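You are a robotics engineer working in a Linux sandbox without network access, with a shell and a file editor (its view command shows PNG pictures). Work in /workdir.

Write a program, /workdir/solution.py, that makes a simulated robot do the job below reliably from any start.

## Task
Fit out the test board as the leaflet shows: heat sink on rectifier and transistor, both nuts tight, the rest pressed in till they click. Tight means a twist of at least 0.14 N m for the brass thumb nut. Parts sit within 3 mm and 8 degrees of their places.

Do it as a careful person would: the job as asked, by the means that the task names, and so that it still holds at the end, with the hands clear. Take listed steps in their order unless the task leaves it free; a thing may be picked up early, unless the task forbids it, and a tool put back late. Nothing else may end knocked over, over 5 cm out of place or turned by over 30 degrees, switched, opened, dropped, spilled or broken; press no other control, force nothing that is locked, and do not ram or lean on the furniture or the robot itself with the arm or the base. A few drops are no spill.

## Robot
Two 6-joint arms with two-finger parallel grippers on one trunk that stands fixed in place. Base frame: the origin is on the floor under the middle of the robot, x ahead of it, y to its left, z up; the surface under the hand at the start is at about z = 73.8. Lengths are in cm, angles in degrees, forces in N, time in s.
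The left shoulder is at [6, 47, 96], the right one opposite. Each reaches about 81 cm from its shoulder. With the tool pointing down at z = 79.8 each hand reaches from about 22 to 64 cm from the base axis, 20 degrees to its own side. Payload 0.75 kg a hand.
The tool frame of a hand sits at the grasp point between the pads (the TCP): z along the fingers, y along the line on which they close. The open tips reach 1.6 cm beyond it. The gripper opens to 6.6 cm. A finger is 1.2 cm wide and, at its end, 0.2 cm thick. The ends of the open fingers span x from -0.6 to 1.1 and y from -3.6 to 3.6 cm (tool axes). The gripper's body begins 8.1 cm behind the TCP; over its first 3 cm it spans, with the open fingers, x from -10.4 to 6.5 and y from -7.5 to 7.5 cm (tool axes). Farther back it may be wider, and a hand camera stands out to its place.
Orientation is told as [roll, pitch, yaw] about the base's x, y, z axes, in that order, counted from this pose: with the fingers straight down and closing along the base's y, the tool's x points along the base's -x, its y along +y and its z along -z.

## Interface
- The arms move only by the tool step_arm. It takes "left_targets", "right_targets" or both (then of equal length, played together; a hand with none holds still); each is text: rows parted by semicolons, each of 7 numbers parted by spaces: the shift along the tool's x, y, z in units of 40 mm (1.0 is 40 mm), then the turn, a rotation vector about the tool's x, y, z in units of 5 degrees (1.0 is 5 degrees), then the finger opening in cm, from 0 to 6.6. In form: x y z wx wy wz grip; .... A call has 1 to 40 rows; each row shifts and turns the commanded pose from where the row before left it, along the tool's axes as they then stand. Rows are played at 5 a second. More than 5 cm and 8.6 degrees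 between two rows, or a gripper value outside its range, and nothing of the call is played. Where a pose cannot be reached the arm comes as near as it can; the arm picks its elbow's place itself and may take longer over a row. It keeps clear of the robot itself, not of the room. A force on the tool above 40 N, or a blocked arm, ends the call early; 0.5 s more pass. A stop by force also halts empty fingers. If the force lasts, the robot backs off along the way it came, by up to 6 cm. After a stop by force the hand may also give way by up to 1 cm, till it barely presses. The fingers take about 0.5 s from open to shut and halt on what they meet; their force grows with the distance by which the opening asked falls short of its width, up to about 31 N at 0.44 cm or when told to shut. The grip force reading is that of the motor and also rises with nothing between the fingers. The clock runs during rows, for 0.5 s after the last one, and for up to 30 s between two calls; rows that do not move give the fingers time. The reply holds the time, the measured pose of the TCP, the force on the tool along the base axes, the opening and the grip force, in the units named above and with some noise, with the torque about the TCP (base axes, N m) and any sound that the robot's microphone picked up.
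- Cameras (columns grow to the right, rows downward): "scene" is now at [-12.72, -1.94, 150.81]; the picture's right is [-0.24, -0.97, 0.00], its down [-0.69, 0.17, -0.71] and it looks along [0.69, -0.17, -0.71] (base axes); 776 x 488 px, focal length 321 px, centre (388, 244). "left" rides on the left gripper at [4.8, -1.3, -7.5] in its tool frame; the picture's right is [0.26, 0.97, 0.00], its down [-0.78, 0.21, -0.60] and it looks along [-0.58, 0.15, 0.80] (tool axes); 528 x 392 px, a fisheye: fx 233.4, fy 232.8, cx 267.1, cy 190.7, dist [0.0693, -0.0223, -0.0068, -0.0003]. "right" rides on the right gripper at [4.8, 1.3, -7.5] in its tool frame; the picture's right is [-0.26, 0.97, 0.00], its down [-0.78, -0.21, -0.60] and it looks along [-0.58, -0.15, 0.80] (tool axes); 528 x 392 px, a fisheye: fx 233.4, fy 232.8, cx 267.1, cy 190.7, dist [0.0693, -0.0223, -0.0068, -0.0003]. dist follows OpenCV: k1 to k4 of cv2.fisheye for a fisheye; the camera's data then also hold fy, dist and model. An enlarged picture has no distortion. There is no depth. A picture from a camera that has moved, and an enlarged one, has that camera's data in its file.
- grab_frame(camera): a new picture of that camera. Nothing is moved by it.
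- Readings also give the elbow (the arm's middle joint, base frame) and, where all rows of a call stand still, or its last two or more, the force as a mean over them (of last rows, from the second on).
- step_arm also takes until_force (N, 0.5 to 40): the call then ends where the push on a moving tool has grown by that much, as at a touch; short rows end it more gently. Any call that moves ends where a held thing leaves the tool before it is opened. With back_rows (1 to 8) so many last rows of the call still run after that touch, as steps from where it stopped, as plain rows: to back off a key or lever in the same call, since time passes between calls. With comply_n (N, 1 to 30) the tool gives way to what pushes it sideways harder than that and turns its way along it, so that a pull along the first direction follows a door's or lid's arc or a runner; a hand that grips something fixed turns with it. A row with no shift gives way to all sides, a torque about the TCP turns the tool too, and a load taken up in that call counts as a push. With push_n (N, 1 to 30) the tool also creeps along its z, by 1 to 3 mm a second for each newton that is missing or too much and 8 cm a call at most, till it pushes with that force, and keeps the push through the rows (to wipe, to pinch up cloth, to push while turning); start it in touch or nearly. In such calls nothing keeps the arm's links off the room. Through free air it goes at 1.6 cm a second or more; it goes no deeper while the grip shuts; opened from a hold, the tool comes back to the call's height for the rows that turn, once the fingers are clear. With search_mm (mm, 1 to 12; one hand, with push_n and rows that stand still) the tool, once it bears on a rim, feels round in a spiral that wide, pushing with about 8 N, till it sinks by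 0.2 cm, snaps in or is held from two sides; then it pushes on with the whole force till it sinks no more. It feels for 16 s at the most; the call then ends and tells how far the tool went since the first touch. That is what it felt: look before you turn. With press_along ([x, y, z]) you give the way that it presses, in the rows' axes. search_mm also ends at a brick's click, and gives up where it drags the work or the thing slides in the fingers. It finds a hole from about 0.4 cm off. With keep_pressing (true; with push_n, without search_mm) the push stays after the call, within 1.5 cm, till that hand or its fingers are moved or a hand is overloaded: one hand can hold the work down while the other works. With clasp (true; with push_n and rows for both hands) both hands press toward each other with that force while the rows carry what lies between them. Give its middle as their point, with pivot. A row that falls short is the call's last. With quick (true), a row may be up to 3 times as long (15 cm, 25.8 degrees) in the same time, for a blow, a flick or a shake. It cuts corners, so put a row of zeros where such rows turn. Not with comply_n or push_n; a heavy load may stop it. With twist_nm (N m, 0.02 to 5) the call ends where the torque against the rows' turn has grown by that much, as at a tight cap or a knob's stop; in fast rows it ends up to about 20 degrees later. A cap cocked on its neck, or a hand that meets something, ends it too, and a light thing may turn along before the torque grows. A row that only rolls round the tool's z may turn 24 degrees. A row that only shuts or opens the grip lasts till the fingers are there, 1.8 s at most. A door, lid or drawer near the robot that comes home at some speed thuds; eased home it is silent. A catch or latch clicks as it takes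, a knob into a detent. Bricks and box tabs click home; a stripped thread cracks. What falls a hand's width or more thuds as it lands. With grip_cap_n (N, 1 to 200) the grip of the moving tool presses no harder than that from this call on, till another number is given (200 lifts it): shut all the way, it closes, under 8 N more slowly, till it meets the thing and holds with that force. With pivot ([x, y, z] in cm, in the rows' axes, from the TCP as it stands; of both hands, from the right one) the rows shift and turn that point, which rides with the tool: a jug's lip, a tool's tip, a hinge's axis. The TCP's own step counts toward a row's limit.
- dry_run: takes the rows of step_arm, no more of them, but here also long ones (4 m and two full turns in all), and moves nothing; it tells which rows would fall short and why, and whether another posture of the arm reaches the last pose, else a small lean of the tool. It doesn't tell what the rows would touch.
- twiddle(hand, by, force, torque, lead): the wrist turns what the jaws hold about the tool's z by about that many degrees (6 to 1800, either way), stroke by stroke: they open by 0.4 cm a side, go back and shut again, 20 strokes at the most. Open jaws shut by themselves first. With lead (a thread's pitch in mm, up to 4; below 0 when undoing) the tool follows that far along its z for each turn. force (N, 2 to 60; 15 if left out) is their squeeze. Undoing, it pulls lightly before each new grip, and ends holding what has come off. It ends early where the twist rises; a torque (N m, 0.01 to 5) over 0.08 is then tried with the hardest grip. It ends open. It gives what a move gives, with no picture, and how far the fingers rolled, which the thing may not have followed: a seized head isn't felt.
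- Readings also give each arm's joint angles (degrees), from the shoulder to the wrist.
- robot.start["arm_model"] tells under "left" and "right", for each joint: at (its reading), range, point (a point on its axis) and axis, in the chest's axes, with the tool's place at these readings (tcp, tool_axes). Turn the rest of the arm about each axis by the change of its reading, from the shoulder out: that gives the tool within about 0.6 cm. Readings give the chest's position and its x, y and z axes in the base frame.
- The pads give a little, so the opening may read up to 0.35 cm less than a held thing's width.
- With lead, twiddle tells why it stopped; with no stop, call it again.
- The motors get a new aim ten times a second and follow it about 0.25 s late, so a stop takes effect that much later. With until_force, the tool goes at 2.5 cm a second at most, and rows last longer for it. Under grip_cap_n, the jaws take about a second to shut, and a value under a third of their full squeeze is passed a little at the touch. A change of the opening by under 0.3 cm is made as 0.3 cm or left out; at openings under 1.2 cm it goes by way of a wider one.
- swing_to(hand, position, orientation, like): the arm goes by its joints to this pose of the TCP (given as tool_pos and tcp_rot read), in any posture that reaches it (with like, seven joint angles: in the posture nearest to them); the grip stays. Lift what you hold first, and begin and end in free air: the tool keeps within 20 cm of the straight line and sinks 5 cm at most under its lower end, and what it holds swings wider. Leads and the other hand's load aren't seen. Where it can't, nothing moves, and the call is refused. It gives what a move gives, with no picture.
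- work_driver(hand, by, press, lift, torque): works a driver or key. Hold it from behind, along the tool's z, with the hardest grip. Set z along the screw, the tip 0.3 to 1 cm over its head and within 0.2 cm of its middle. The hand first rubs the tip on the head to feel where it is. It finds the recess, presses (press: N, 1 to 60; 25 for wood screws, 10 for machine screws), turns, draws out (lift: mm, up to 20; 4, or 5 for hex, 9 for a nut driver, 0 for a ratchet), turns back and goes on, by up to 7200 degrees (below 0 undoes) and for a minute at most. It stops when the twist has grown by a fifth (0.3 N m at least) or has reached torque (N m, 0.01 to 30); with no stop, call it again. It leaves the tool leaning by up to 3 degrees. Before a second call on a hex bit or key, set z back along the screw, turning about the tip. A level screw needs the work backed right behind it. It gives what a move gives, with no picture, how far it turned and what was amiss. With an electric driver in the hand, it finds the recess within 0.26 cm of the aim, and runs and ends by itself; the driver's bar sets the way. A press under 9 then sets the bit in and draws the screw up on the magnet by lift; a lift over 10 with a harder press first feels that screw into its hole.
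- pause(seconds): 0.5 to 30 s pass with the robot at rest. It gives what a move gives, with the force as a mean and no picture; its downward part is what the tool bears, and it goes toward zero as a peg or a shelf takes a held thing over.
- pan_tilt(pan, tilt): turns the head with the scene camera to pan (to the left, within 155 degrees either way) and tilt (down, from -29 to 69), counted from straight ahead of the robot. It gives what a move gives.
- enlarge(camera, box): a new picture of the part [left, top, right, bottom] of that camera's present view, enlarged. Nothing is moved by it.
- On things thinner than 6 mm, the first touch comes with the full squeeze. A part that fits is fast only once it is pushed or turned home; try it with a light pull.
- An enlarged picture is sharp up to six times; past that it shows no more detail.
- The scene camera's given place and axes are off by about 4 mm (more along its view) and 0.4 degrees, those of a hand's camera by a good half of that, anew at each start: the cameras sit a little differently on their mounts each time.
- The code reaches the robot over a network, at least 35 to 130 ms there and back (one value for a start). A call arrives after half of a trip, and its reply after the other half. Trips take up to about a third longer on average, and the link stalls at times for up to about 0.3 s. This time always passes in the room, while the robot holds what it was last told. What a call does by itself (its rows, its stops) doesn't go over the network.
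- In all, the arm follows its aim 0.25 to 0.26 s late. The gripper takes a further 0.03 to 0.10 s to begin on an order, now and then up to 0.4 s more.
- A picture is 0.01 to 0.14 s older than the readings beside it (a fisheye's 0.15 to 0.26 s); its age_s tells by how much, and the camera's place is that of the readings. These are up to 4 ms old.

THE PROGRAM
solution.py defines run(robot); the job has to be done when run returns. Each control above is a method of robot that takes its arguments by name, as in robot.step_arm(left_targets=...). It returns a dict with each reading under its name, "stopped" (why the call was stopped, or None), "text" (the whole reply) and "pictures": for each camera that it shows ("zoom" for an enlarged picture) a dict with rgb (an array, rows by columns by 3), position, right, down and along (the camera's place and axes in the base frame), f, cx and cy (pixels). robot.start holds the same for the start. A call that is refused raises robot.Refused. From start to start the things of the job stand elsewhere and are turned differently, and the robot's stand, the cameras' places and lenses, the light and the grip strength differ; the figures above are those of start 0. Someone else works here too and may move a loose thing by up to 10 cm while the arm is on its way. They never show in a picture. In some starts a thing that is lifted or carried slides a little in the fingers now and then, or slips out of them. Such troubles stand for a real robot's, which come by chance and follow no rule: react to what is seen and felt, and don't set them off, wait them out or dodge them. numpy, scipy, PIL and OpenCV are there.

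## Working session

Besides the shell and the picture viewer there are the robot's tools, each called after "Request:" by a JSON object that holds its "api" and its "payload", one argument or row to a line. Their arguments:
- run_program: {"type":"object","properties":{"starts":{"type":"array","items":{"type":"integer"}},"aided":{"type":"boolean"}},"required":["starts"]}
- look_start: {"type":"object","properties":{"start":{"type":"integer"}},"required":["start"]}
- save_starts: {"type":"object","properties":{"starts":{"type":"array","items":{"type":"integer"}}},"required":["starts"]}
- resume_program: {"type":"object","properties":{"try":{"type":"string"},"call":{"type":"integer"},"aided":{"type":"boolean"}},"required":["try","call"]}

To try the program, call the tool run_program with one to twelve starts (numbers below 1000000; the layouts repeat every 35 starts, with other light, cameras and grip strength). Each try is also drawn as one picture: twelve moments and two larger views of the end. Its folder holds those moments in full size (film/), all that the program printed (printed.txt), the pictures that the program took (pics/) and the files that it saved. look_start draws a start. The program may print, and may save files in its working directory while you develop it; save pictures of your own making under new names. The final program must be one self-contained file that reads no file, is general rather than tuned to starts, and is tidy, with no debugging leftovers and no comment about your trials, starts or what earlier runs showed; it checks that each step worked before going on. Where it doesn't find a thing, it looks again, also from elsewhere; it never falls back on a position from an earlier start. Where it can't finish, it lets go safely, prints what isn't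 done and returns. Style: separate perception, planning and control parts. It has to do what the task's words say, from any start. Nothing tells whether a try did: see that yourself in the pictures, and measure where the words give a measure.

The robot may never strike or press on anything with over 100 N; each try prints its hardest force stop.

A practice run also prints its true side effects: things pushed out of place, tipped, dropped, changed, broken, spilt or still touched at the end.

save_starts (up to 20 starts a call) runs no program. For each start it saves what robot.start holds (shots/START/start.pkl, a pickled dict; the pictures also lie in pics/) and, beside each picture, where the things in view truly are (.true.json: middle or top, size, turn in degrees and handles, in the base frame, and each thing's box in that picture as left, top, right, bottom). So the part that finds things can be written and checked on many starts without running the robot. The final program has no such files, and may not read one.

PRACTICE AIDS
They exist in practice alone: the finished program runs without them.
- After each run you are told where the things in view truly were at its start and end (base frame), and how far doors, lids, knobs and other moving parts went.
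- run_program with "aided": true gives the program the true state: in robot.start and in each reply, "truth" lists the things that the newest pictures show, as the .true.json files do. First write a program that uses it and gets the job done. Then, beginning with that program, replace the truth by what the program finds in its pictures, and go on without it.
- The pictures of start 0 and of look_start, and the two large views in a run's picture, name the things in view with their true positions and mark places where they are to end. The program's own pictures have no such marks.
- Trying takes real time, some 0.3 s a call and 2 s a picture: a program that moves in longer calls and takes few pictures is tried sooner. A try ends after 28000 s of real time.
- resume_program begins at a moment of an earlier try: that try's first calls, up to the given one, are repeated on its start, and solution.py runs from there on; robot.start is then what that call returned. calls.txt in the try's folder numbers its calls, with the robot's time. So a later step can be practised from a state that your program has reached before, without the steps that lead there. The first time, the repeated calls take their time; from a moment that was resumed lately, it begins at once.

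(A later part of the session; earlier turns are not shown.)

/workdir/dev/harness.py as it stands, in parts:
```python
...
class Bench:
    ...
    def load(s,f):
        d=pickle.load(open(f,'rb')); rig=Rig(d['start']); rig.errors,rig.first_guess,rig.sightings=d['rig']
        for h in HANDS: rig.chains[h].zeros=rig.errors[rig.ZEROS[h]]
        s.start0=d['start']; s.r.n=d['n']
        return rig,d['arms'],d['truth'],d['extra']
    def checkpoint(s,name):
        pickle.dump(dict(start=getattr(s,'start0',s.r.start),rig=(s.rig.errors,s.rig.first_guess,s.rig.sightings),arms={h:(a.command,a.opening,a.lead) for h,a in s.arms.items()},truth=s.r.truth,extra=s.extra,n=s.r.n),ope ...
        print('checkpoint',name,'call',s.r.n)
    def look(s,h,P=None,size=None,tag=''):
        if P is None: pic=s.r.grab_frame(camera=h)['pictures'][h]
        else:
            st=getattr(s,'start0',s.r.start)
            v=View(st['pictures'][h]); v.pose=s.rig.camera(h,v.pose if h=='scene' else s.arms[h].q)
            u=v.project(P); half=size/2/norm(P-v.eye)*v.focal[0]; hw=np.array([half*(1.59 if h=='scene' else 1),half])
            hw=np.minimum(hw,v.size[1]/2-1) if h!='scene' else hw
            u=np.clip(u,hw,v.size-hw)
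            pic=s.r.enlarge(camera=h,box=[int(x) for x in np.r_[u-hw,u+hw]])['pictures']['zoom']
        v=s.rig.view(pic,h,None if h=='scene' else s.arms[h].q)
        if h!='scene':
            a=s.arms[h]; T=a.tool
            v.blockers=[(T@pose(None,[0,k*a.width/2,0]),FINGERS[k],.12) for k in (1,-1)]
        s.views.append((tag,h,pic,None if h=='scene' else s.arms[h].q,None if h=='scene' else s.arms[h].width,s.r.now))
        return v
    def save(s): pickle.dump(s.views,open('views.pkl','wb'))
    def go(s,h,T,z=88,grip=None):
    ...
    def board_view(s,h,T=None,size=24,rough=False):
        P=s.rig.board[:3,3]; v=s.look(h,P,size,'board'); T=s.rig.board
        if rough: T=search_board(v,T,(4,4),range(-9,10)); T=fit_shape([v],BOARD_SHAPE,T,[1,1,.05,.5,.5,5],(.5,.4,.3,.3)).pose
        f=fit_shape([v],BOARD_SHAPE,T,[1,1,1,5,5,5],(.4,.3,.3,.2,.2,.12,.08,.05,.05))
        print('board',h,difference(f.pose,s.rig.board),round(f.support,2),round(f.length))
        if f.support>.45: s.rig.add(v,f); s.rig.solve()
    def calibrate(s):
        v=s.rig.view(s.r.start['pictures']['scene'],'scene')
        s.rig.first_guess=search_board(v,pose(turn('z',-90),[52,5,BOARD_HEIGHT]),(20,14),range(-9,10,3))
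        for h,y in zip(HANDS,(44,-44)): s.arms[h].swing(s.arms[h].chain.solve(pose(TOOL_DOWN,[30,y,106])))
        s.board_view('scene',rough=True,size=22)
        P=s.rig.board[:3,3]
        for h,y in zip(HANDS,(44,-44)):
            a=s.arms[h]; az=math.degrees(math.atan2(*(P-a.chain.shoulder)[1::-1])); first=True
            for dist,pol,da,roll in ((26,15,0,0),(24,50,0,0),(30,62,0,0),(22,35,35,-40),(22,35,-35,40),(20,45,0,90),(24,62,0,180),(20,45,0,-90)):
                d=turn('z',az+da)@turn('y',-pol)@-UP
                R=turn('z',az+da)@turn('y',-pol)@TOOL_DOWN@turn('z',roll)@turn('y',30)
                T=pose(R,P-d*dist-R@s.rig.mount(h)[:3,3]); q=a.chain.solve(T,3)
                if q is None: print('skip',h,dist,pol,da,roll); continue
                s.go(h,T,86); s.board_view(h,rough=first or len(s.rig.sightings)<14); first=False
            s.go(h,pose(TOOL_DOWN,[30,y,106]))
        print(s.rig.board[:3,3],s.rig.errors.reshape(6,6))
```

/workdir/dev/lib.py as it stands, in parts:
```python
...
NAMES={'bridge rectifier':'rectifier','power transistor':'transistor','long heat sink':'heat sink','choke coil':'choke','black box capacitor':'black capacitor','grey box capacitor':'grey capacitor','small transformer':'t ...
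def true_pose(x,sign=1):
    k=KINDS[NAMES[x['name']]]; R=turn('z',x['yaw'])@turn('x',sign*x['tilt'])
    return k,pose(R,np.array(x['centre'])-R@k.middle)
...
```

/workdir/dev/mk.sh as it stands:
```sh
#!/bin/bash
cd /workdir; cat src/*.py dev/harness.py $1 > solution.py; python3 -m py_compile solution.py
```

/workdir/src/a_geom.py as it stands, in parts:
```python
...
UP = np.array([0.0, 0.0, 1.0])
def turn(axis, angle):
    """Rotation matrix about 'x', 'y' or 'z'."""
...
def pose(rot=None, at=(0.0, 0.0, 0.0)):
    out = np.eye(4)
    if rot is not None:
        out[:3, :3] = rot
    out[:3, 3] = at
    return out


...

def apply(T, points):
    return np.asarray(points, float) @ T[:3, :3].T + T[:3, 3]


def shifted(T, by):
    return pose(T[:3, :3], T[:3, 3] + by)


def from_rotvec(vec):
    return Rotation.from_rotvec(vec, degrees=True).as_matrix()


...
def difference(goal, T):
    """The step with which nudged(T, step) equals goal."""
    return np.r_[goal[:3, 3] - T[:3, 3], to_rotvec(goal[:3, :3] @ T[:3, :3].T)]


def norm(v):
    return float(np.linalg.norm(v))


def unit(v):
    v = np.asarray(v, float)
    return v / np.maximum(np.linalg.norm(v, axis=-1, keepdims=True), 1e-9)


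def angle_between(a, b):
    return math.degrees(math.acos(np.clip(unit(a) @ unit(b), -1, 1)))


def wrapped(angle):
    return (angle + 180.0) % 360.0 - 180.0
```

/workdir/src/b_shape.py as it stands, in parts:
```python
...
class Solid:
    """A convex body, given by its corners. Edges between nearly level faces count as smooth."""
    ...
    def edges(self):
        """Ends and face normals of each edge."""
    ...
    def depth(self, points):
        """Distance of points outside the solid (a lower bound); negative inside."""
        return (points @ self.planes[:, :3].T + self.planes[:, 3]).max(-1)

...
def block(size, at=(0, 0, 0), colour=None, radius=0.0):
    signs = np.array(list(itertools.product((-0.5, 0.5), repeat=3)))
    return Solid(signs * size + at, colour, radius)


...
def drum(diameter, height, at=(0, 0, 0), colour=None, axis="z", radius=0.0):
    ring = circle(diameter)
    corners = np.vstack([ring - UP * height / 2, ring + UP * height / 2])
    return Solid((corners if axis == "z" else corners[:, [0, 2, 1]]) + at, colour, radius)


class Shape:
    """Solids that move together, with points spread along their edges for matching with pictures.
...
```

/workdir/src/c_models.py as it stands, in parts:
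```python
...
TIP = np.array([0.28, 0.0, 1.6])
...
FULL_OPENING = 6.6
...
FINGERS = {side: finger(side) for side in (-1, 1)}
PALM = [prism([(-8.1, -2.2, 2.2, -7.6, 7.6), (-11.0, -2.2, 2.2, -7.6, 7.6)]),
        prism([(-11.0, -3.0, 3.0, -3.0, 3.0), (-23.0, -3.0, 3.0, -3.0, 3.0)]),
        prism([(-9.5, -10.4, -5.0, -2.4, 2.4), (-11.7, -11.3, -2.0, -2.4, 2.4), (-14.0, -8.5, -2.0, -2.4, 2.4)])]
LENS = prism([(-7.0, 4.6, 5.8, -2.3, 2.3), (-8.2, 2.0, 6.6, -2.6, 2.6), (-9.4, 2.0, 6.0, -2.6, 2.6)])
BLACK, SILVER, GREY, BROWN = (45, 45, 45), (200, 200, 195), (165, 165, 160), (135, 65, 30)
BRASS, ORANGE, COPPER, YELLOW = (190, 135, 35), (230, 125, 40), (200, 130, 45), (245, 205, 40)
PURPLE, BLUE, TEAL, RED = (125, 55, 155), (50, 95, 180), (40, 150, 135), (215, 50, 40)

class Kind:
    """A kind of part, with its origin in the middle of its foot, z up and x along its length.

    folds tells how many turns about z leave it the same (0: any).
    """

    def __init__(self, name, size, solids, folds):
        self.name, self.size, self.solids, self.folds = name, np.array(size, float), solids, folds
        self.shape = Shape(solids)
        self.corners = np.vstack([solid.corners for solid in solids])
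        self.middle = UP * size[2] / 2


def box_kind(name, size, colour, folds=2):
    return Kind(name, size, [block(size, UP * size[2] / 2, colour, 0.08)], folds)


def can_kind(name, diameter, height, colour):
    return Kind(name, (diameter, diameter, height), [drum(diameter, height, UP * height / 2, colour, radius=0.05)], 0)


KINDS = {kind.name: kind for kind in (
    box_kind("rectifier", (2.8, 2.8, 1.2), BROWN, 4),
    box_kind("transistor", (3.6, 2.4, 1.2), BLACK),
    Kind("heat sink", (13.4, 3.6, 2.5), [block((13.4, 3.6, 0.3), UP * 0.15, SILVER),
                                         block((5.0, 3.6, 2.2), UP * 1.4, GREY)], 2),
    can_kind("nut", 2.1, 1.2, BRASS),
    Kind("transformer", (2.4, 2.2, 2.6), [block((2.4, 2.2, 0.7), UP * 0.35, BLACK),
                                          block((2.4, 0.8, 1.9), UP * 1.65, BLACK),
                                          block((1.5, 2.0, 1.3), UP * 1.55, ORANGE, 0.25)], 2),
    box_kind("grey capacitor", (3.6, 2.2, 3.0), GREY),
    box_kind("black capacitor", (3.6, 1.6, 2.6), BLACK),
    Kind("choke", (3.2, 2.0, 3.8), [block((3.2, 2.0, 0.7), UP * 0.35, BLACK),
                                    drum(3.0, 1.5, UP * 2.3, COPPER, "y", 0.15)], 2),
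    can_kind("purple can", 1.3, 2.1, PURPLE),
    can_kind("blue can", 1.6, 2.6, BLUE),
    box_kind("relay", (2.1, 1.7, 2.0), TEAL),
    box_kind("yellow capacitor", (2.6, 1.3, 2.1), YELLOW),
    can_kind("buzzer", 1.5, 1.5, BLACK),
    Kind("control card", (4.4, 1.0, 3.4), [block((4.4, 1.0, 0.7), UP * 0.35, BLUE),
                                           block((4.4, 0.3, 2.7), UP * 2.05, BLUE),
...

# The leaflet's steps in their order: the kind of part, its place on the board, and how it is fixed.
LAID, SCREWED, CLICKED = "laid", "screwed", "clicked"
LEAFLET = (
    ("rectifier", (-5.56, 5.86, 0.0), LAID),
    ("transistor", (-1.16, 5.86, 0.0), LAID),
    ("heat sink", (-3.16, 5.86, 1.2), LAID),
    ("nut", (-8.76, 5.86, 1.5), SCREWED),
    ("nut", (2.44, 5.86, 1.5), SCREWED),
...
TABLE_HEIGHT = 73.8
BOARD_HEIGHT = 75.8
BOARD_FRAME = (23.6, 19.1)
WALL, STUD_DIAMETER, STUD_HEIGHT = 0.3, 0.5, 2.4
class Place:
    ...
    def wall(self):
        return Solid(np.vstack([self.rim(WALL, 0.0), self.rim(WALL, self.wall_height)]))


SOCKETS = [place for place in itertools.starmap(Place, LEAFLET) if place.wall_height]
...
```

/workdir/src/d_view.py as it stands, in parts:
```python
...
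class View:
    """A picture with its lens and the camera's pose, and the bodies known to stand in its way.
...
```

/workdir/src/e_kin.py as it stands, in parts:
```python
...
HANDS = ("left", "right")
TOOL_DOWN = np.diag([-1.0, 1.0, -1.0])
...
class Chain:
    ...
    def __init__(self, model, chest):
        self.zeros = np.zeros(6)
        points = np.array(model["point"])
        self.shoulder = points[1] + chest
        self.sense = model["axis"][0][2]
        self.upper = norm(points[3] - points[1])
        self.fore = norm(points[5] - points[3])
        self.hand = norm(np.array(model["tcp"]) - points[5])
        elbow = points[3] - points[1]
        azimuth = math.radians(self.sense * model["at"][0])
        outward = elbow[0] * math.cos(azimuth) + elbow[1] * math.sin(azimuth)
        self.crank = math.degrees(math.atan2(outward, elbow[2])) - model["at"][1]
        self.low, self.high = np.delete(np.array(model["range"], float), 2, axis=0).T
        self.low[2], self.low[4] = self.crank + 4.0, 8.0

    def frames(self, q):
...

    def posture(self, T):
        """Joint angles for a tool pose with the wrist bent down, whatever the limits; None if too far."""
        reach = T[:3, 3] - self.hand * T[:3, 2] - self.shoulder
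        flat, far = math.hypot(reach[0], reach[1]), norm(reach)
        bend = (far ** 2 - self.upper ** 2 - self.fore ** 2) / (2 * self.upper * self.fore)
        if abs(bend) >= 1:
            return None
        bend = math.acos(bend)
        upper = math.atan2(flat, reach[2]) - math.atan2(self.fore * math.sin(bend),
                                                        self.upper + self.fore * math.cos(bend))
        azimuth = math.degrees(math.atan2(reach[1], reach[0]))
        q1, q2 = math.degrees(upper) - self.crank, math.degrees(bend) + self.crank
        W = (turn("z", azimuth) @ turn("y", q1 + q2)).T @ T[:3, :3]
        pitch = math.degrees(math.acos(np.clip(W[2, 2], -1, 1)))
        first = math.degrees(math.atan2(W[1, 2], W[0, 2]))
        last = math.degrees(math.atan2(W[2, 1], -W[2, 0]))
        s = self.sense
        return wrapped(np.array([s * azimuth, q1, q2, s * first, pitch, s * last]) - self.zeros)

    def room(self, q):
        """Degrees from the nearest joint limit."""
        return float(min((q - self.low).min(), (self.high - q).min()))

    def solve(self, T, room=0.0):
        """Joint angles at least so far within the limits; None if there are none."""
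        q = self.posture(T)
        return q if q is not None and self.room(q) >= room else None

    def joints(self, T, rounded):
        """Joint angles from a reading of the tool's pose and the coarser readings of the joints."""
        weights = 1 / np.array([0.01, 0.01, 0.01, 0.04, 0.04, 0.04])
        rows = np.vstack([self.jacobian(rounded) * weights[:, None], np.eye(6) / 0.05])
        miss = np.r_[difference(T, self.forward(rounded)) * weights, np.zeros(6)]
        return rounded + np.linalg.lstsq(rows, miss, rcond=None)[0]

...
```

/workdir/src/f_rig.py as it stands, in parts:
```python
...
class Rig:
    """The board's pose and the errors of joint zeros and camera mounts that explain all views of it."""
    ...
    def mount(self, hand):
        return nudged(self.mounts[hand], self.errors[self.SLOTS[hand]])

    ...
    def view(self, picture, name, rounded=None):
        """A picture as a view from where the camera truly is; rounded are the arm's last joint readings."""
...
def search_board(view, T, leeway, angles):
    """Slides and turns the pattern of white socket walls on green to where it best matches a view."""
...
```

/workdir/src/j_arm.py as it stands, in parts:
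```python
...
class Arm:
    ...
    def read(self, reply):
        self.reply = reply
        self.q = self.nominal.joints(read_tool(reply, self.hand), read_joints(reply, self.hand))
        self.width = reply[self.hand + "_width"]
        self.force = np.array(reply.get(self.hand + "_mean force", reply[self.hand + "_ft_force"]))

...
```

View /workdir/pics/m.png

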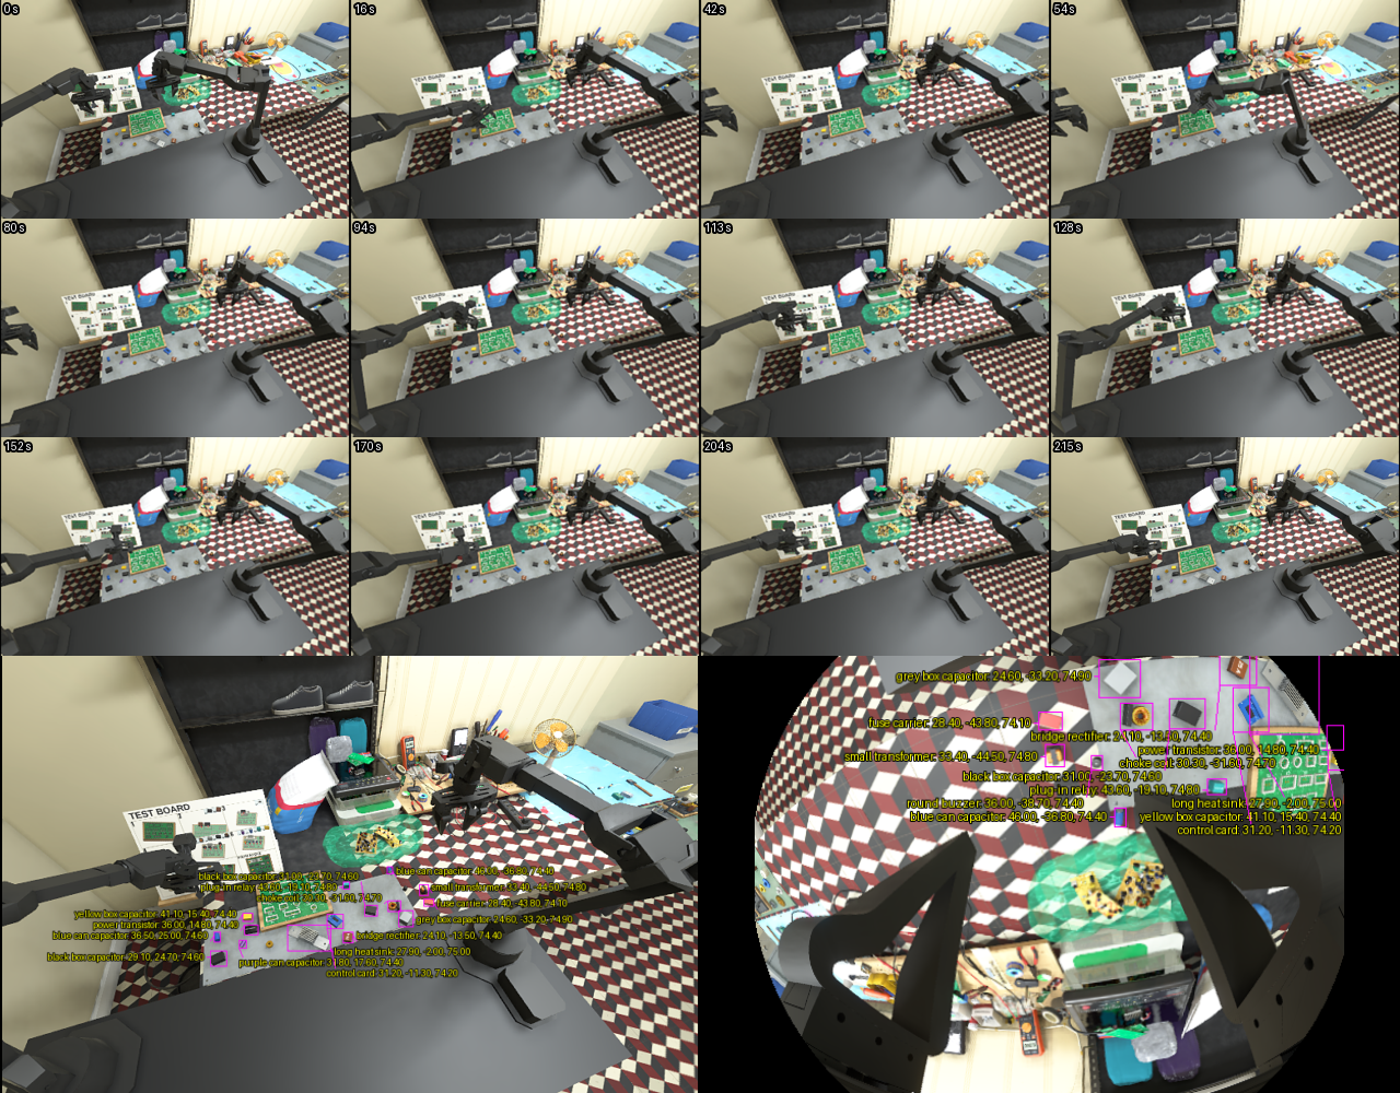

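```bash
cd /workdir && python3 - <<'E'
p='/workdir/src/e_kin.py'; s=open(p).read()
i=s.index('    def posture('); j=s.index('    def joints(')
s=s[:i]+'''    def posture(self, T):
        """Joint angles for tool poses, with the wrist bent down and whatever the limits; nan if too far."""
        x, y, z = np.moveaxis(T[..., :3, 3] - self.hand * T[..., :3, 2] - self.shoulder, -1, 0)
        bend = (x * x + y * y + z * z - self.upper ** 2 - self.fore ** 2) / (2 * self.upper * self.fore)
        bend = np.arccos(np.where(np.abs(bend) < 1, bend, np.nan))
        upper = np.arctan2(np.hypot(x, y), z) - np.arctan2(self.fore * np.sin(bend),
                                                           self.upper + self.fore * np.cos(bend))
        azimuth = np.arctan2(y, x)
        ca, sa, cf, sf = (f(angle)[..., None] for angle in (azimuth, upper + bend) for f in (np.cos, np.sin))
        outward = ca * T[..., 0, :3] + sa * T[..., 1, :3]
        sideways = ca * T[..., 1, :3] - sa * T[..., 0, :3]
        under, ahead = cf * outward - sf * T[..., 2, :3], sf * outward + cf * T[..., 2, :3]
        s, crank = self.sense, math.radians(self.crank)
        q = np.stack([s * azimuth, upper - crank, bend + crank, s * np.arctan2(sideways[..., 2], under[..., 2]),
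                      np.arccos(np.clip(ahead[..., 2], -1, 1)), s * np.arctan2(ahead[..., 1], -ahead[..., 0])], -1)
        return wrapped(np.degrees(q) - self.zeros)

    def room(self, q):
        """Degrees from the nearest joint limit; far below zero where there is no posture."""
        return np.nan_to_num(np.minimum(q - self.low, self.high - q).min(-1), nan=-99.0)

    def solve(self, T, room=0.0):
        """Joint angles at least so far within the limits; None if there are none."""
        q = self.posture(T)
        return q if self.room(q) >= room else None

'''+s[j:]
s=s.replace("self.low[2], self.low[4] = self.crank + 4.0, 8.0\n","self.low[2:5], self.high[3] = (self.crank + 4.0, -150.0, 8.0), 150.0\n")
open(p,'w').write(s)

p='/workdir/src/a_geom.py'; s=open(p).read()
s=s.replace('''def apply(T, points):
    return np.asarray(points, float) @ T[:3, :3].T + T[:3, 3]
''','''def apply(T, points):
    return np.asarray(points, float) @ T[:3, :3].T + T[:3, 3]


def apply_each(poses, points):
    """The same points under each of many poses."""
    return points @ poses[..., :3, :3].swapaxes(-1, -2) + poses[..., None, :3, 3]
''')
open(p,'w').write(s)

p='/workdir/src/c_models.py'; s=open(p).read()
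i=s.index('class Kind:'); j=s.index("# The leaflet's steps")
s=s[:i]+'''class Kind:
    """A kind of part, with its origin in the middle of its foot, z up and x along its length.

    folds tells how many turns about z leave it the same (0: any). Each grip gives the height at
    which two opposite spots can be pinched, the x and y of one of them, and how much it is shunned.
    """

    def __init__(self, name, size, solids, folds, grips):
        self.name, self.size, self.solids, self.folds, self.grips = name, np.array(size, float), solids, folds, grips
        self.shape = Shape(solids)
        self.corners = np.vstack([solid.corners for solid in solids])
        self.middle = UP * size[2] / 2
        count = folds or 24
        self.alike = np.array([pose(turn("z", 360 * i / count)) for i in range(count)])


def box_grips(height, length, width):
    """Grips on a box's faces, and on opposite upright edges."""
    x, y = length / 2, width / 2
    return [(height, x, 0.0, 0.0), (height, 0.0, y, 0.0), (height, x - 0.03, y - 0.03, 1.2),
            (height, x - 0.03, 0.03 - y, 1.2)]


def box_kind(name, size, colour, height, folds=2):
    return Kind(name, size, [block(size, UP * size[2] / 2, colour, 0.08)], folds, box_grips(height, *size[:2]))


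def can_kind(name, diameter, height, colour, grip_height):
    return Kind(name, (diameter, diameter, height), [drum(diameter, height, UP * height / 2, colour, radius=0.05)], 0,
                [(grip_height, diameter / 2, 0.0, 0.0)])


KINDS = {kind.name: kind for kind in (
    box_kind("rectifier", (2.8, 2.8, 1.2), BROWN, 0.8, 4),
    box_kind("transistor", (3.6, 2.4, 1.2), BLACK, 0.8),
    Kind("heat sink", (13.4, 3.6, 2.5), [block((13.4, 3.6, 0.3), UP * 0.15, SILVER),
                                         block((5.0, 3.6, 2.2), UP * 1.4, GREY)], 2, box_grips(1.3, 5.0, 3.6)),
    can_kind("nut", 2.1, 1.2, BRASS, 0.6),
    Kind("transformer", (2.4, 2.2, 2.6), [block((2.4, 2.2, 0.7), UP * 0.35, BLACK),
                                          block((2.4, 0.8, 1.9), UP * 1.65, BLACK),
                                          block((1.5, 2.0, 1.3), UP * 1.55, ORANGE, 0.25)], 2,
         [(1.6, 1.2, 0.0, 0.0), (1.55, 0.0, 1.0, 0.1)]),
    box_kind("grey capacitor", (3.6, 2.2, 3.0), GREY, 1.7),
    box_kind("black capacitor", (3.6, 1.6, 2.6), BLACK, 1.55),
    Kind("choke", (3.2, 2.0, 3.8), [block((3.2, 2.0, 0.7), UP * 0.35, BLACK),
                                    drum(3.0, 1.5, UP * 2.3, COPPER, "y", 0.15)], 2,
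         [(2.3, 1.5, 0.0, 0.0), (3.0, 0.0, 0.75, 0.3)] + box_grips(2.3, 3.0, 1.5)[2:]),
    can_kind("purple can", 1.3, 2.1, PURPLE, 1.3),
    can_kind("blue can", 1.6, 2.6, BLUE, 1.5),
    box_kind("relay", (2.1, 1.7, 2.0), TEAL, 1.3),
    box_kind("yellow capacitor", (2.6, 1.3, 2.1), YELLOW, 1.3),
    can_kind("buzzer", 1.5, 1.5, BLACK, 1.05),
    Kind("control card", (4.4, 1.0, 3.4), [block((4.4, 1.0, 0.7), UP * 0.35, BLUE),
                                           block((4.4, 0.3, 2.7), UP * 2.05, BLUE),
                                           block((2.2, 0.2, 0.8), (0, -0.25, 2.0), BLACK)], 1,
         [(1.25, 2.2, 0.0, 0.0), (2.7, 0.0, 0.15, 0.3)]),
    box_kind("fuse carrier", (3.0, 1.2, 1.8), RED, 1.2),
)}

'''+s[j:]
s+='''

class Part:
    """A part that was seen, and its pose when last seen."""

    def __init__(self, kind, T):
        self.kind, self.pose = kind, T

    @property
    def centre(self):
        return apply(self.pose, self.kind.middle)


def resting_poses(kind):
    """The ways a part can rest on a level top at z = 0 with its middle over the origin, lowest first."""
    hull = Solid(kind.corners)
    ways = {}
    for down in (-UP, (0, 1, 0), (0, -1, 0), UP, (1, 0, 0), (-1, 0, 0)):
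        towards = hull.planes[:, :3] @ down
        facing = hull.planes[towards > 0.9]
        normal = facing[np.argmax((facing[:, :3] @ kind.middle + facing[:, 3]) / (facing[:, :3] @ down)), :3]
        normal = np.array(down, float) if kind.folds == 0 else normal
        if any(angle_between(T[:3, :3] @ normal, other) < 10 for other in ways for T in kind.alike):
            continue
        rot = Rotation.align_vectors([-UP], [normal])[0].as_matrix()
        middle = rot @ kind.middle
        ways[tuple(normal)] = pose(rot, (-middle[0], -middle[1], -(kind.corners @ rot[2]).min()))
    return sorted(ways.values(), key=lambda T: round(apply(T, kind.middle)[2], 1))


RESTS = {kind: resting_poses(kind) for kind in KINDS.values()}
'''
open(p,'w').write(s)
E
cat > src/h_plan.py <<'E'


# =============================================================================================
# Planning: free space, grasps and regrasps
# =============================================================================================

def skin(solids, spacing):
    """Points spread over the faces of solids."""
    points = []
    for solid in solids:
        for a, b, c in solid.corners[solid.hull.simplices]:
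            count = math.ceil(max(norm(b - a), norm(c - a), norm(c - b)) / spacing * 2)
            points += [a + (b - a) * i / count + (c - a) * j / count
                       for i in range(count + 1) for j in range(count + 1 - i)]
    points = np.array(points)
    _, first = np.unique(np.floor(points / spacing), axis=0, return_index=True)
    return np.vstack([points[first]] + [solid.corners for solid in solids])


BLADE_POINTS = skin(FINGERS[1][:1], 0.3)
BLADE_POINTS = BLADE_POINTS[BLADE_POINTS[:, 2] > -2.5]
FINGER_POINTS = np.vstack([BLADE_POINTS, skin(FINGERS[1], 1.0)])
PALM_POINTS = skin(PALM + [LENS], 1.5)


def finger_points(opening, points=FINGER_POINTS):
    points = points + (0.0, opening / 2, 0.0)
    return np.vstack([points, points * (1, -1, 1)])


class Terrain:
    """The height of everything on the table, seen from above."""

    CELL, LOW, HIGH = 0.1, np.array([0.0, -80.0]), np.array([90.0, 70.0])

    def __init__(self, board, parts, floor=TABLE_HEIGHT):
        self.heights = np.full(np.round((self.HIGH - self.LOW) / self.CELL).astype(int), floor, np.float32)
        self.widened = {}
        bodies = [apply(board, body.corners) for body in BOARD_BODIES]
        bodies += [apply(part.pose, solid.corners) for part in parts for solid in part.kind.solids]
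        for corners in sorted(bodies, key=lambda corners: corners[:, 2].max()):
            outline = cv2.convexHull(np.int32((corners[:, 1::-1] - self.LOW[::-1]) / self.CELL * 16))
            cv2.fillConvexPoly(self.heights, outline, max(float(corners[:, 2].max()), floor), cv2.LINE_8, 4)
        self.heights[:round(DECK_FRONT / self.CELL)] = DECK_HEIGHT
        self.heights[round((board[0, 3] + CLUTTER_BEHIND) / self.CELL):] = CLUTTER_HEIGHT

    def over(self, points, margin):
        """How far points lie above everything within a margin around them, less that margin."""
        if margin not in self.widened:
            cells = 2 * round(margin / self.CELL) + 1
            form = cv2.MORPH_ELLIPSE if margin < 1 else cv2.MORPH_RECT
            self.widened[margin] = cv2.dilate(self.heights, cv2.getStructuringElement(form, (cells, cells)))
        cells = np.rint((points[..., :2] - self.LOW) / self.CELL).astype(int)
        cells = np.clip(cells, 0, np.array(self.heights.shape) - 1)
        return points[..., 2] - self.widened[margin][cells[..., 0], cells[..., 1]] - margin

    def crowding(self, tools, opening):
        """A cost for how near the gripper comes to things at each tool pose; infinite if it touches."""
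        fingers, palm = apply_each(tools, finger_points(opening)), apply_each(tools, PALM_POINTS)
        cost = np.zeros(len(tools))
        for points, margin, price in ((fingers, 0.0, np.inf), (fingers, 0.1, 0.8), (fingers, 0.2, 0.25),
                                      (fingers, 0.4, 0.1), (palm, 0.3, np.inf), (palm, 0.8, 0.4)):
            cost[self.over(points, margin).min(1) < 0] += price
        return cost


class Grasps:
    """All ways to hold a kind of part: the tool's poses in the part's frame, widths and costs."""

    def __init__(self, kind):
        found = []
        for height, x, y, cost in kind.grips:
            across, width = unit((x, y, 0.0)), 2 * math.hypot(x, y)
            blades = finger_points(width + 0.1, BLADE_POINTS)
            for angle, side in itertools.product(range(-180, 180, 5), (1, -1)):
                along = from_rotvec(across * angle) @ -UP
                rot = np.column_stack([np.cross(side * across, along), side * across, along])
                tool = pose(rot, UP * height + 0.08 * along - rot @ TIP)
                if all(solid.depth(apply(tool, blades)).min() > 0 for solid in kind.solids):
                    found.append((tool, width, cost))
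        self.tools, self.widths, self.costs = (np.array(column) for column in zip(*found))


class Transfer:
    """One carry: which hand takes a part at which pose, how, and the pose at which it sets it down."""

    def __init__(self, hand, grasp, width, start, end):
        self.hand, self.grasp, self.width, self.start, self.end = hand, grasp, width, start, end


class Planner:
    """Finds the cheapest series of carries, by way of the table where one grasp won't do."""

    ROOM_TO_PICK, ROOM_TO_FREE = 0.9, 0.5
    CARRY_COST = 1.5

    def __init__(self, rig):
        self.rig = rig
        self.grasps = {}

    def strain(self, hand, tools, pressing):
        """A cost for leaning far and for nearing the joints' limits; infinite if out of reach."""
        chain = self.rig.chains[hand]
        q = chain.posture(tools)
        room = chain.room(q)
        lean = np.degrees(np.arccos(np.clip(-tools[..., 2, 2], -1, 1)))
        cost = (lean / 70) ** 2 + np.maximum(0, 1 - room / (12 if pressing else 7)) ** 2 * 2
        return np.where((room > 0.0) & (lean < 64), cost, np.inf)

    def options(self, kind, poses, terrain, spare, pressing=False):
        """Cost of each grasp by each hand at each pose of a part, and the like pose that gives it."""
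        grasps = self.grasps[kind]
        tools = poses[:, None, None] @ kind.alike[:, None] @ grasps.tools
        costs = np.stack([self.strain(hand, tools, pressing) for hand in HANDS], 1)
        lowest = apply_each(tools[..., 2:3, :][..., [0, 0, 0], :], KEEL)[..., 0].min(-1)
        costs[np.broadcast_to((lowest < TABLE_HEIGHT)[:, None], costs.shape)] = np.inf
        if terrain is not None:
            for width in np.unique(grasps.widths):
                chosen = np.isfinite(costs).any(1) & (grasps.widths == width)
                crowding = np.zeros(chosen.shape)
                crowding[chosen] = terrain.crowding(tools[chosen], min(width + spare, FULL_OPENING))
                costs += crowding[:, None]
        if pressing:
            sight = unit(TIP - self.rig.mounts["left"][:3, 3] * (1, 0, 1))
            costs += (0.5 * (1 + tools[..., 2, :3] @ sight) ** 2)[:, None]
        return costs.min(2), costs.argmin(2)

    def staging_poses(self, kind, terrain):
        """Poses at which a part might be set down for another grasp, at the roomiest spots near the board."""
        board = self.rig.board[:3, 3]
        taken = (terrain.heights > terrain.heights.min() + 0.4).astype(np.uint8)
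        free = cv2.distanceTransform(1 - taken, cv2.DIST_L2, 5) * terrain.CELL
        spots = []
        for y_from, y_to in ((-26, -10), (-10, 10), (10, 22)):
            xs, ys = np.meshgrid(board[0] + np.arange(-17.5, -2, 0.5), board[1] + np.arange(y_from, y_to, 0.5))
            cells = np.rint((np.stack([xs, ys]) - terrain.LOW[:, None, None]) / terrain.CELL).astype(int)
            merit = np.minimum(free[cells[0], cells[1]], norm(kind.size) / 2 + 3.0) - 0.02 * np.abs(ys)
            best = np.unravel_index(merit.argmax(), merit.shape)
            if free[tuple(cells[:, best[0], best[1]])] > norm(kind.size) / 2 + 0.6:
                spots.append((xs[best], ys[best], TABLE_HEIGHT))
        rests = [rest for rest in RESTS[kind] if rest[2, 2] > 0.9 or rest is RESTS[kind][0]]
        return np.array([pose(turn("z", yaw), spot) @ rest for spot in spots for rest in rests
                         for yaw in (range(0, 360, 15) if kind.folds or rest[2, 2] < 0.9 else [0])])

    def first_transfer(self, part, goal, others, shunned=()):
        """The first carry on the best way of a part to a goal pose; None if there is no way."""
        kind = part.kind
        if kind not in self.grasps:
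            self.grasps[kind] = Grasps(kind)
        grasps = self.grasps[kind]
        bottom = apply(part.pose, kind.corners)[:, 2].min()
        around = Terrain(self.rig.board, others, float(np.clip(bottom, TABLE_HEIGHT - 0.3, TABLE_HEIGHT)))
        terrain = Terrain(self.rig.board, others)
        here, here_alike = self.options(kind, part.pose[None], around, self.ROOM_TO_PICK)
        there, _ = self.options(kind, goal[None], terrain, self.ROOM_TO_FREE, True)
        poses, ends, end_alike, onward = goal[None], there, _, np.zeros(1)
        carry = grasps.costs + self.CARRY_COST
        if (here + there + carry).min() > 2 * self.CARRY_COST + 0.3:
            stages = self.staging_poses(kind, terrain)
            if len(stages):
                costs, alike = self.options(kind, stages, terrain, self.ROOM_TO_PICK)
                rest = (costs + there + carry).min((1, 2))
                for _ in range(2):
                    rest = np.minimum(rest, (costs + carry + (costs + rest[:, None, None]).min(0)).min((1, 2)))
                poses, ends = np.concatenate([poses, stages]), np.concatenate([ends, costs])
                end_alike, onward = np.concatenate([end_alike, alike]), np.r_[onward, rest]
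        total = here + ends + carry + onward[:, None, None]
        end, hand, grasp = np.unravel_index(total.argmin(), total.shape)
        if not np.isfinite(total.min()):
            return None
        transfer = Transfer(HANDS[hand], grasps.tools[grasp], grasps.widths[grasp],
                            part.pose @ kind.alike[here_alike[0, hand, grasp]],
                            poses[end] @ kind.alike[end_alike[end, hand, grasp]])
        transfer.final, transfer.cost = end == 0, total.min()
        return transfer


KEEL = Solid(np.vstack([solid.corners for solid in PALM + [LENS]])).corners
E
cat >> src/c_models.py <<'E'
STUDS = [np.array(at) * (1, 1, 0) for name, at, _ in LEAFLET if name == "nut"]
BOARD_BODIES = ([block((*BOARD_FRAME, 2.0), -UP)] + [place.wall() for place in SOCKETS]
                + [drum(STUD_DIAMETER, STUD_HEIGHT, at + UP * STUD_HEIGHT / 2) for at in STUDS])
DECK_FRONT, DECK_HEIGHT = 19.0, 86.0
CLUTTER_BEHIND, CLUTTER_HEIGHT = 15.0, 104.0
E
cat > dev/r5.py <<'E'
exec(open('/workdir/dev/lib.py').read())
print(len(FINGER_POINTS),len(PALM_POINTS))
for k in RESTS: print(k.name,[(round(angle_between(T[:3,2],UP)),round(apply(T,k.middle)[2],2)) for T in RESTS[k]])
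import sys
for s in map(int,sys.argv[1:]):
    st=pickle.load(open(f'/workdir/shots/{s}/start.pkl','rb')); rig=Rig(st)
    rig.first_guess=search_board(rig.view(st['pictures']['scene'],'scene'),pose(turn('z',-90),[52,5,BOARD_HEIGHT]),(20,14),range(-9,10,3))
    tr={}
    for c in ('scene','left','right'):
        for x in json.load(open(f'shots/{s}/pics/000_{c}.true.json'))['things']: tr[x['name'],tuple(x['centre'])]=x
    parts=[Part(*true_pose(x)) for x in tr.values() if x['name'] in NAMES]
    pl=Planner(rig); print(s,rig.board[:3,3]); loose=list(parts)
    for name,at,fix in LEAFLET:
        c=[p for p in loose if p.kind.name==name]
        if not c: continue
        p=c[0]; loose.remove(p); goal=rig.board@pose(None,at); out=[]; t=time.time()
        for n in range(4):
            x=pl.first_transfer(p,goal,[o for o in parts if o is not p])
            if x is None: out.append('NONE'); break
            A,B=x.start@x.grasp,x.end@x.grasp
            out.append('%s w%.1f c%.1f lean %d>%d room %d>%d'%(x.hand[0],x.width,x.cost,angle_between(A[:3,2],-UP),angle_between(B[:3,2],-UP),*[rig.chains[x.hand].room(rig.chains[x.hand].posture(T)) for T in (A,B)]))
            p.pose=x.end
            if x.final: break
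        p.pose=goal
        print('  ',name.ljust(17),'%.1fs'%(time.time()-t),' | '.join(out))
E
python3 dev/r5.py 5 2
```

```text
479 414
rectifier [(0, np.float64(0.6)), (180, np.float64(0.6)), (90, np.float64(1.4))]
transistor [(0, np.float64(0.6)), (180, np.float64(0.6)), (90, np.float64(1.2)), (90, np.float64(1.8))]
heat sink [(0, np.float64(1.25)), (180, np.float64(1.25)), (90, np.float64(1.8)), (90, np.float64(6.7))]
nut [(0, np.float64(0.6)), (180, np.float64(0.6)), (90, np.float64(1.04))]
transformer [(94, np.float64(1.06)), (90, np.float64(1.2)), (0, np.float64(1.3)), (180, np.float64(1.3))]
grey capacitor [(90, np.float64(1.1)), (0, np.float64(1.5)), (180, np.float64(1.5)), (90, np.float64(1.8))]
black capacitor [(90, np.float64(0.8)), (0, np.float64(1.3)), (180, np.float64(1.3)), (90, np.float64(1.8))]
choke [(95, np.float64(0.9)), (94, np.float64(1.52)), (0, np.float64(1.9)), (180, np.float64(1.89))]
purple can [(90, np.float64(0.65)), (0, np.float64(1.05)), (180, np.float64(1.05))]
blue can [(90, np.float64(0.8)), (0, np.float64(1.3)), (180, np.float64(1.3))]
relay [(90, np.float64(0.85)), (0, np.float64(1.0)), (180, np.float64(1.0)), (90, np.float64(1.05))]
yellow capacitor [(90, np.float64(0.65)), (0, np.float64(1.05)), (180, np.float64(1.05)), (90, np.float64(1.3))]
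buzzer [(90, np.float64(0.75)), (0, np.float64(0.75)), (180, np.float64(0.75))]
control card [(97, np.float64(0.37)), (95, np.float64(0.41)), (0, np.float64(1.7)), (180, np.float64(1.7)), (90, np.float64(2.2)), (90, np.float64(2.2))]
fuse carrier [(90, np.float64(0.6)), (0, np.float64(0.9)), (180, np.float64(0.9)), (90, np.float64(1.5))]
5 [43.75 -0.25 75.8 ]
   rectifier         0.3s l w2.8 c2.8 lean 34>34 room 10>18
   transistor        0.3s l w2.4 c2.0 lean 19>19 room 23>8
   heat sink         0.3s l w3.6 c1.6 lean 14>14 room 22>10
   transformer       0.2s r w2.4 c1.5 lean 0>0 room 19>19
   grey capacitor    0.2s r w3.6 c2.8 lean 34>54 room 38>19
   black capacitor   0.2s r w3.6 c2.8 lean 34>54 room 33>10
   black capacitor   0.2s l w3.6 c2.3 lean 44>45 room 17>26
   choke             0.3s r w3.0 c2.4 lean 50>45 room 10>24
   purple can        0.4s l w1.3 c2.5 lean 39>50 room 26>16
   blue can          0.3s l w1.6 c2.3 lean 44>45 room 18>17
   blue can          0.3s r w1.6 c2.4 lean 34>50 room 10>12
   relay             0.2s r w1.7 c1.6 lean 14>14 room 22>13
   yellow capacitor  0.2s l w2.6 c3.3 lean 34>54 room 2>26
   buzzer            0.5s r w1.5 c1.6 lean 8>4 room 17>22
   control card      2.3s NONE
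   fuse carrier      11.5s r w3.0 c4.5 lean 4>4 room 6>14 | l w3.0 c2.5 lean 39>50 room 22>28
2 [58.125 -0.125 75.8  ]
   rectifier         10.2s NONE
   transistor        4.4s NONE
   heat sink         1.7s l w6.1 c4.3 lean 50>50 room 10>7
   nut               0.3s l w2.1 c2.3 lean 34>34 room 10>9
   transformer       0.2s r w2.4 c1.9 lean 29>29 room 26>9
   grey capacitor    0.2s r w3.6 c3.1 lean 39>50 room 17>4
   black capacitor   9.5s l w3.6 c3.4 lean 39>50 room 11>3
   black capacitor   0.1s l w3.6 c2.3 lean 44>45 room 25>12
   choke             9.6s r w3.0 c3.5 lean 40>54 room 4>6
   purple can        7.3s l w1.3 c3.5 lean 39>50 room 18>3
   blue can          0.2s l w1.6 c2.5 lean 39>50 room 8>8
   blue can          0.2s r w1.6 c2.3 lean 45>45 room 29>13
   relay             7.8s r w2.1 c3.7 lean 14>14 room 8>17 | l w2.1 c2.1 lean 34>34 room 7>9
   yellow capacitor  8.8s l w2.6 c4.0 lean 0>0 room 17>23 | l w2.6 c2.5 lean 54>34 room 25>17
   control card      1.8s r w4.4 c5.0 lean 41>54 room 26>22 | l w4.4 c2.1 lean 29>29 room 8>8
   fuse carrier      9.2s r w3.0 c4.0 lean 44>45 room 9>22 | l w3.0 c1.5 lean 9>9 room 15>11
```

```bash
cd /workdir && python3 - <<'E'
p='/workdir/dev/harness.py'; s=open(p).read()
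s=s.replace("((26,15,0,0),(24,50,0,0),(30,62,0,0),(22,35,35,-40),(22,35,-35,40),(20,45,0,90),(24,62,0,180),(20,45,0,-90))","((26,45,0,0),(42,58,0,0),(19,25,0,0),(22,40,35,-40),(22,40,-35,40),(20,50,0,80),(24,30,0,165),(20,50,0,-80))")
s=s.replace("if q is None: print('skip',h,dist,pol,da,roll); continue","if q is None: continue")
s=s.replace("        print('board',h,difference(f.pose,s.rig.board),round(f.support,2),round(f.length))\n","        if f.support<.5: print('board',h,difference(f.pose,s.rig.board),round(f.support,2),round(f.length))\n")
s=s.replace("print(s.rig.board[:3,3],s.rig.errors.reshape(6,6))","print(s.rig.board[:3,3],len(s.rig.sightings))")
s=s.replace("        s.board_view('scene',rough=True,size=22)\n","        s.head=s.r.pan_tilt(pan=math.degrees(math.atan2(s.rig.board[1,3]-9,s.rig.board[0,3])),tilt=53); s.scene=s.r.grab_frame(camera='scene')['pictures']['scene']; s.extra['scene']=s.scene\n        s.board_view('scene',rough=True,size=22)\n")
s=s.replace("v=View(st['pictures'][h]); v.pose","v=View(s.extra['scene'] if h=='scene' else st['pictures'][h]); v.pose")
s=s.replace("            pic=s.r.enlarge(camera=h,box=[int(x) for x in np.r_[u-hw,u+hw]])['pictures']['zoom']","            pic=s.r.enlarge(camera=h,box=[int(x) for x in np.r_[u-hw,u+hw]])['pictures']['zoom']; pic['box']=np.r_[u-hw,u+hw]")
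open(p,'w').write(s)
E
cat > dev/e6.py <<'E'
def run(robot):
    b=Bench(robot); b.calibrate(); b.checkpoint('cal'); B=b.rig.board[:3,3]*[1,1,0]+UP*74.5
    for dy in (19,-1,-21,-40): b.look('scene',B+[-7,dy,0],25,'survey')
    parts=[Part(*true_pose(x)) for n,l in b.r.truth.items() for x in l if n in NAMES]
    pl=Planner(b.rig); rng=np.random.default_rng(1); todo={h:[] for h in HANDS}
    for p in parts:
        pl.grasps[p.kind]=G=Grasps(p.kind)
        c,al=pl.options(p.kind,p.pose[None],Terrain(b.rig.board,[o for o in parts if o is not p],73.4),.9)
        lean=np.degrees(np.arccos(-(p.pose@G.tools)[:,2,2]))
        c=c[0]+G.costs+(np.abs(lean-(45 if abs(p.pose[2,2])<.5 else 15))/20)+rng.random(c[0].shape)*.5
        if not np.isfinite(c.min()): print('none',p.kind.name); continue
        h,g=np.unravel_index(c.argmin(),c.shape); T=p.pose@p.kind.alike[al[0,h,g]]@G.tools[g]
        todo[HANDS[h]].append((p,shifted(T,UP*(apply(p.pose,p.kind.corners)[:,2].max()+1.8-apply(T,TIP)[2])),G.widths[g]))
    for h,y in zip(HANDS,(44,-44)):
        a=b.arms[h]
        for dy in ((18,0) if h=='left' else (-18,-38)):
            P=B+[-11,dy,0]; az=math.degrees(math.atan2(*(P-a.chain.shoulder)[1::-1]))
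            R=turn('z',az)@turn('y',-15)@TOOL_DOWN@turn('y',18); T=pose(R,P+turn('z',az)@turn('y',-20)@UP*27-R@b.rig.mount(h)[:3,3])
            if a.chain.solve(T,1) is None: print('no survey',h,dy,a.chain.posture(T)); continue
            b.go(h,T,86,6.6); b.look(h,P,26,'hand survey')
        for p,T,w in todo[h]:
            if a.chain.solve(T,0) is None: continue
            b.go(h,T,88,min(6.6,w+2)); b.look(h,p.centre,norm(p.kind.size)+3.5,'part '+p.kind.name)
        b.go(h,pose(TOOL_DOWN,[30,y,106]),90)
    b.checkpoint('end'); b.save()
E
dev/mk.sh dev/e6.py
```

```text
(no output)
```

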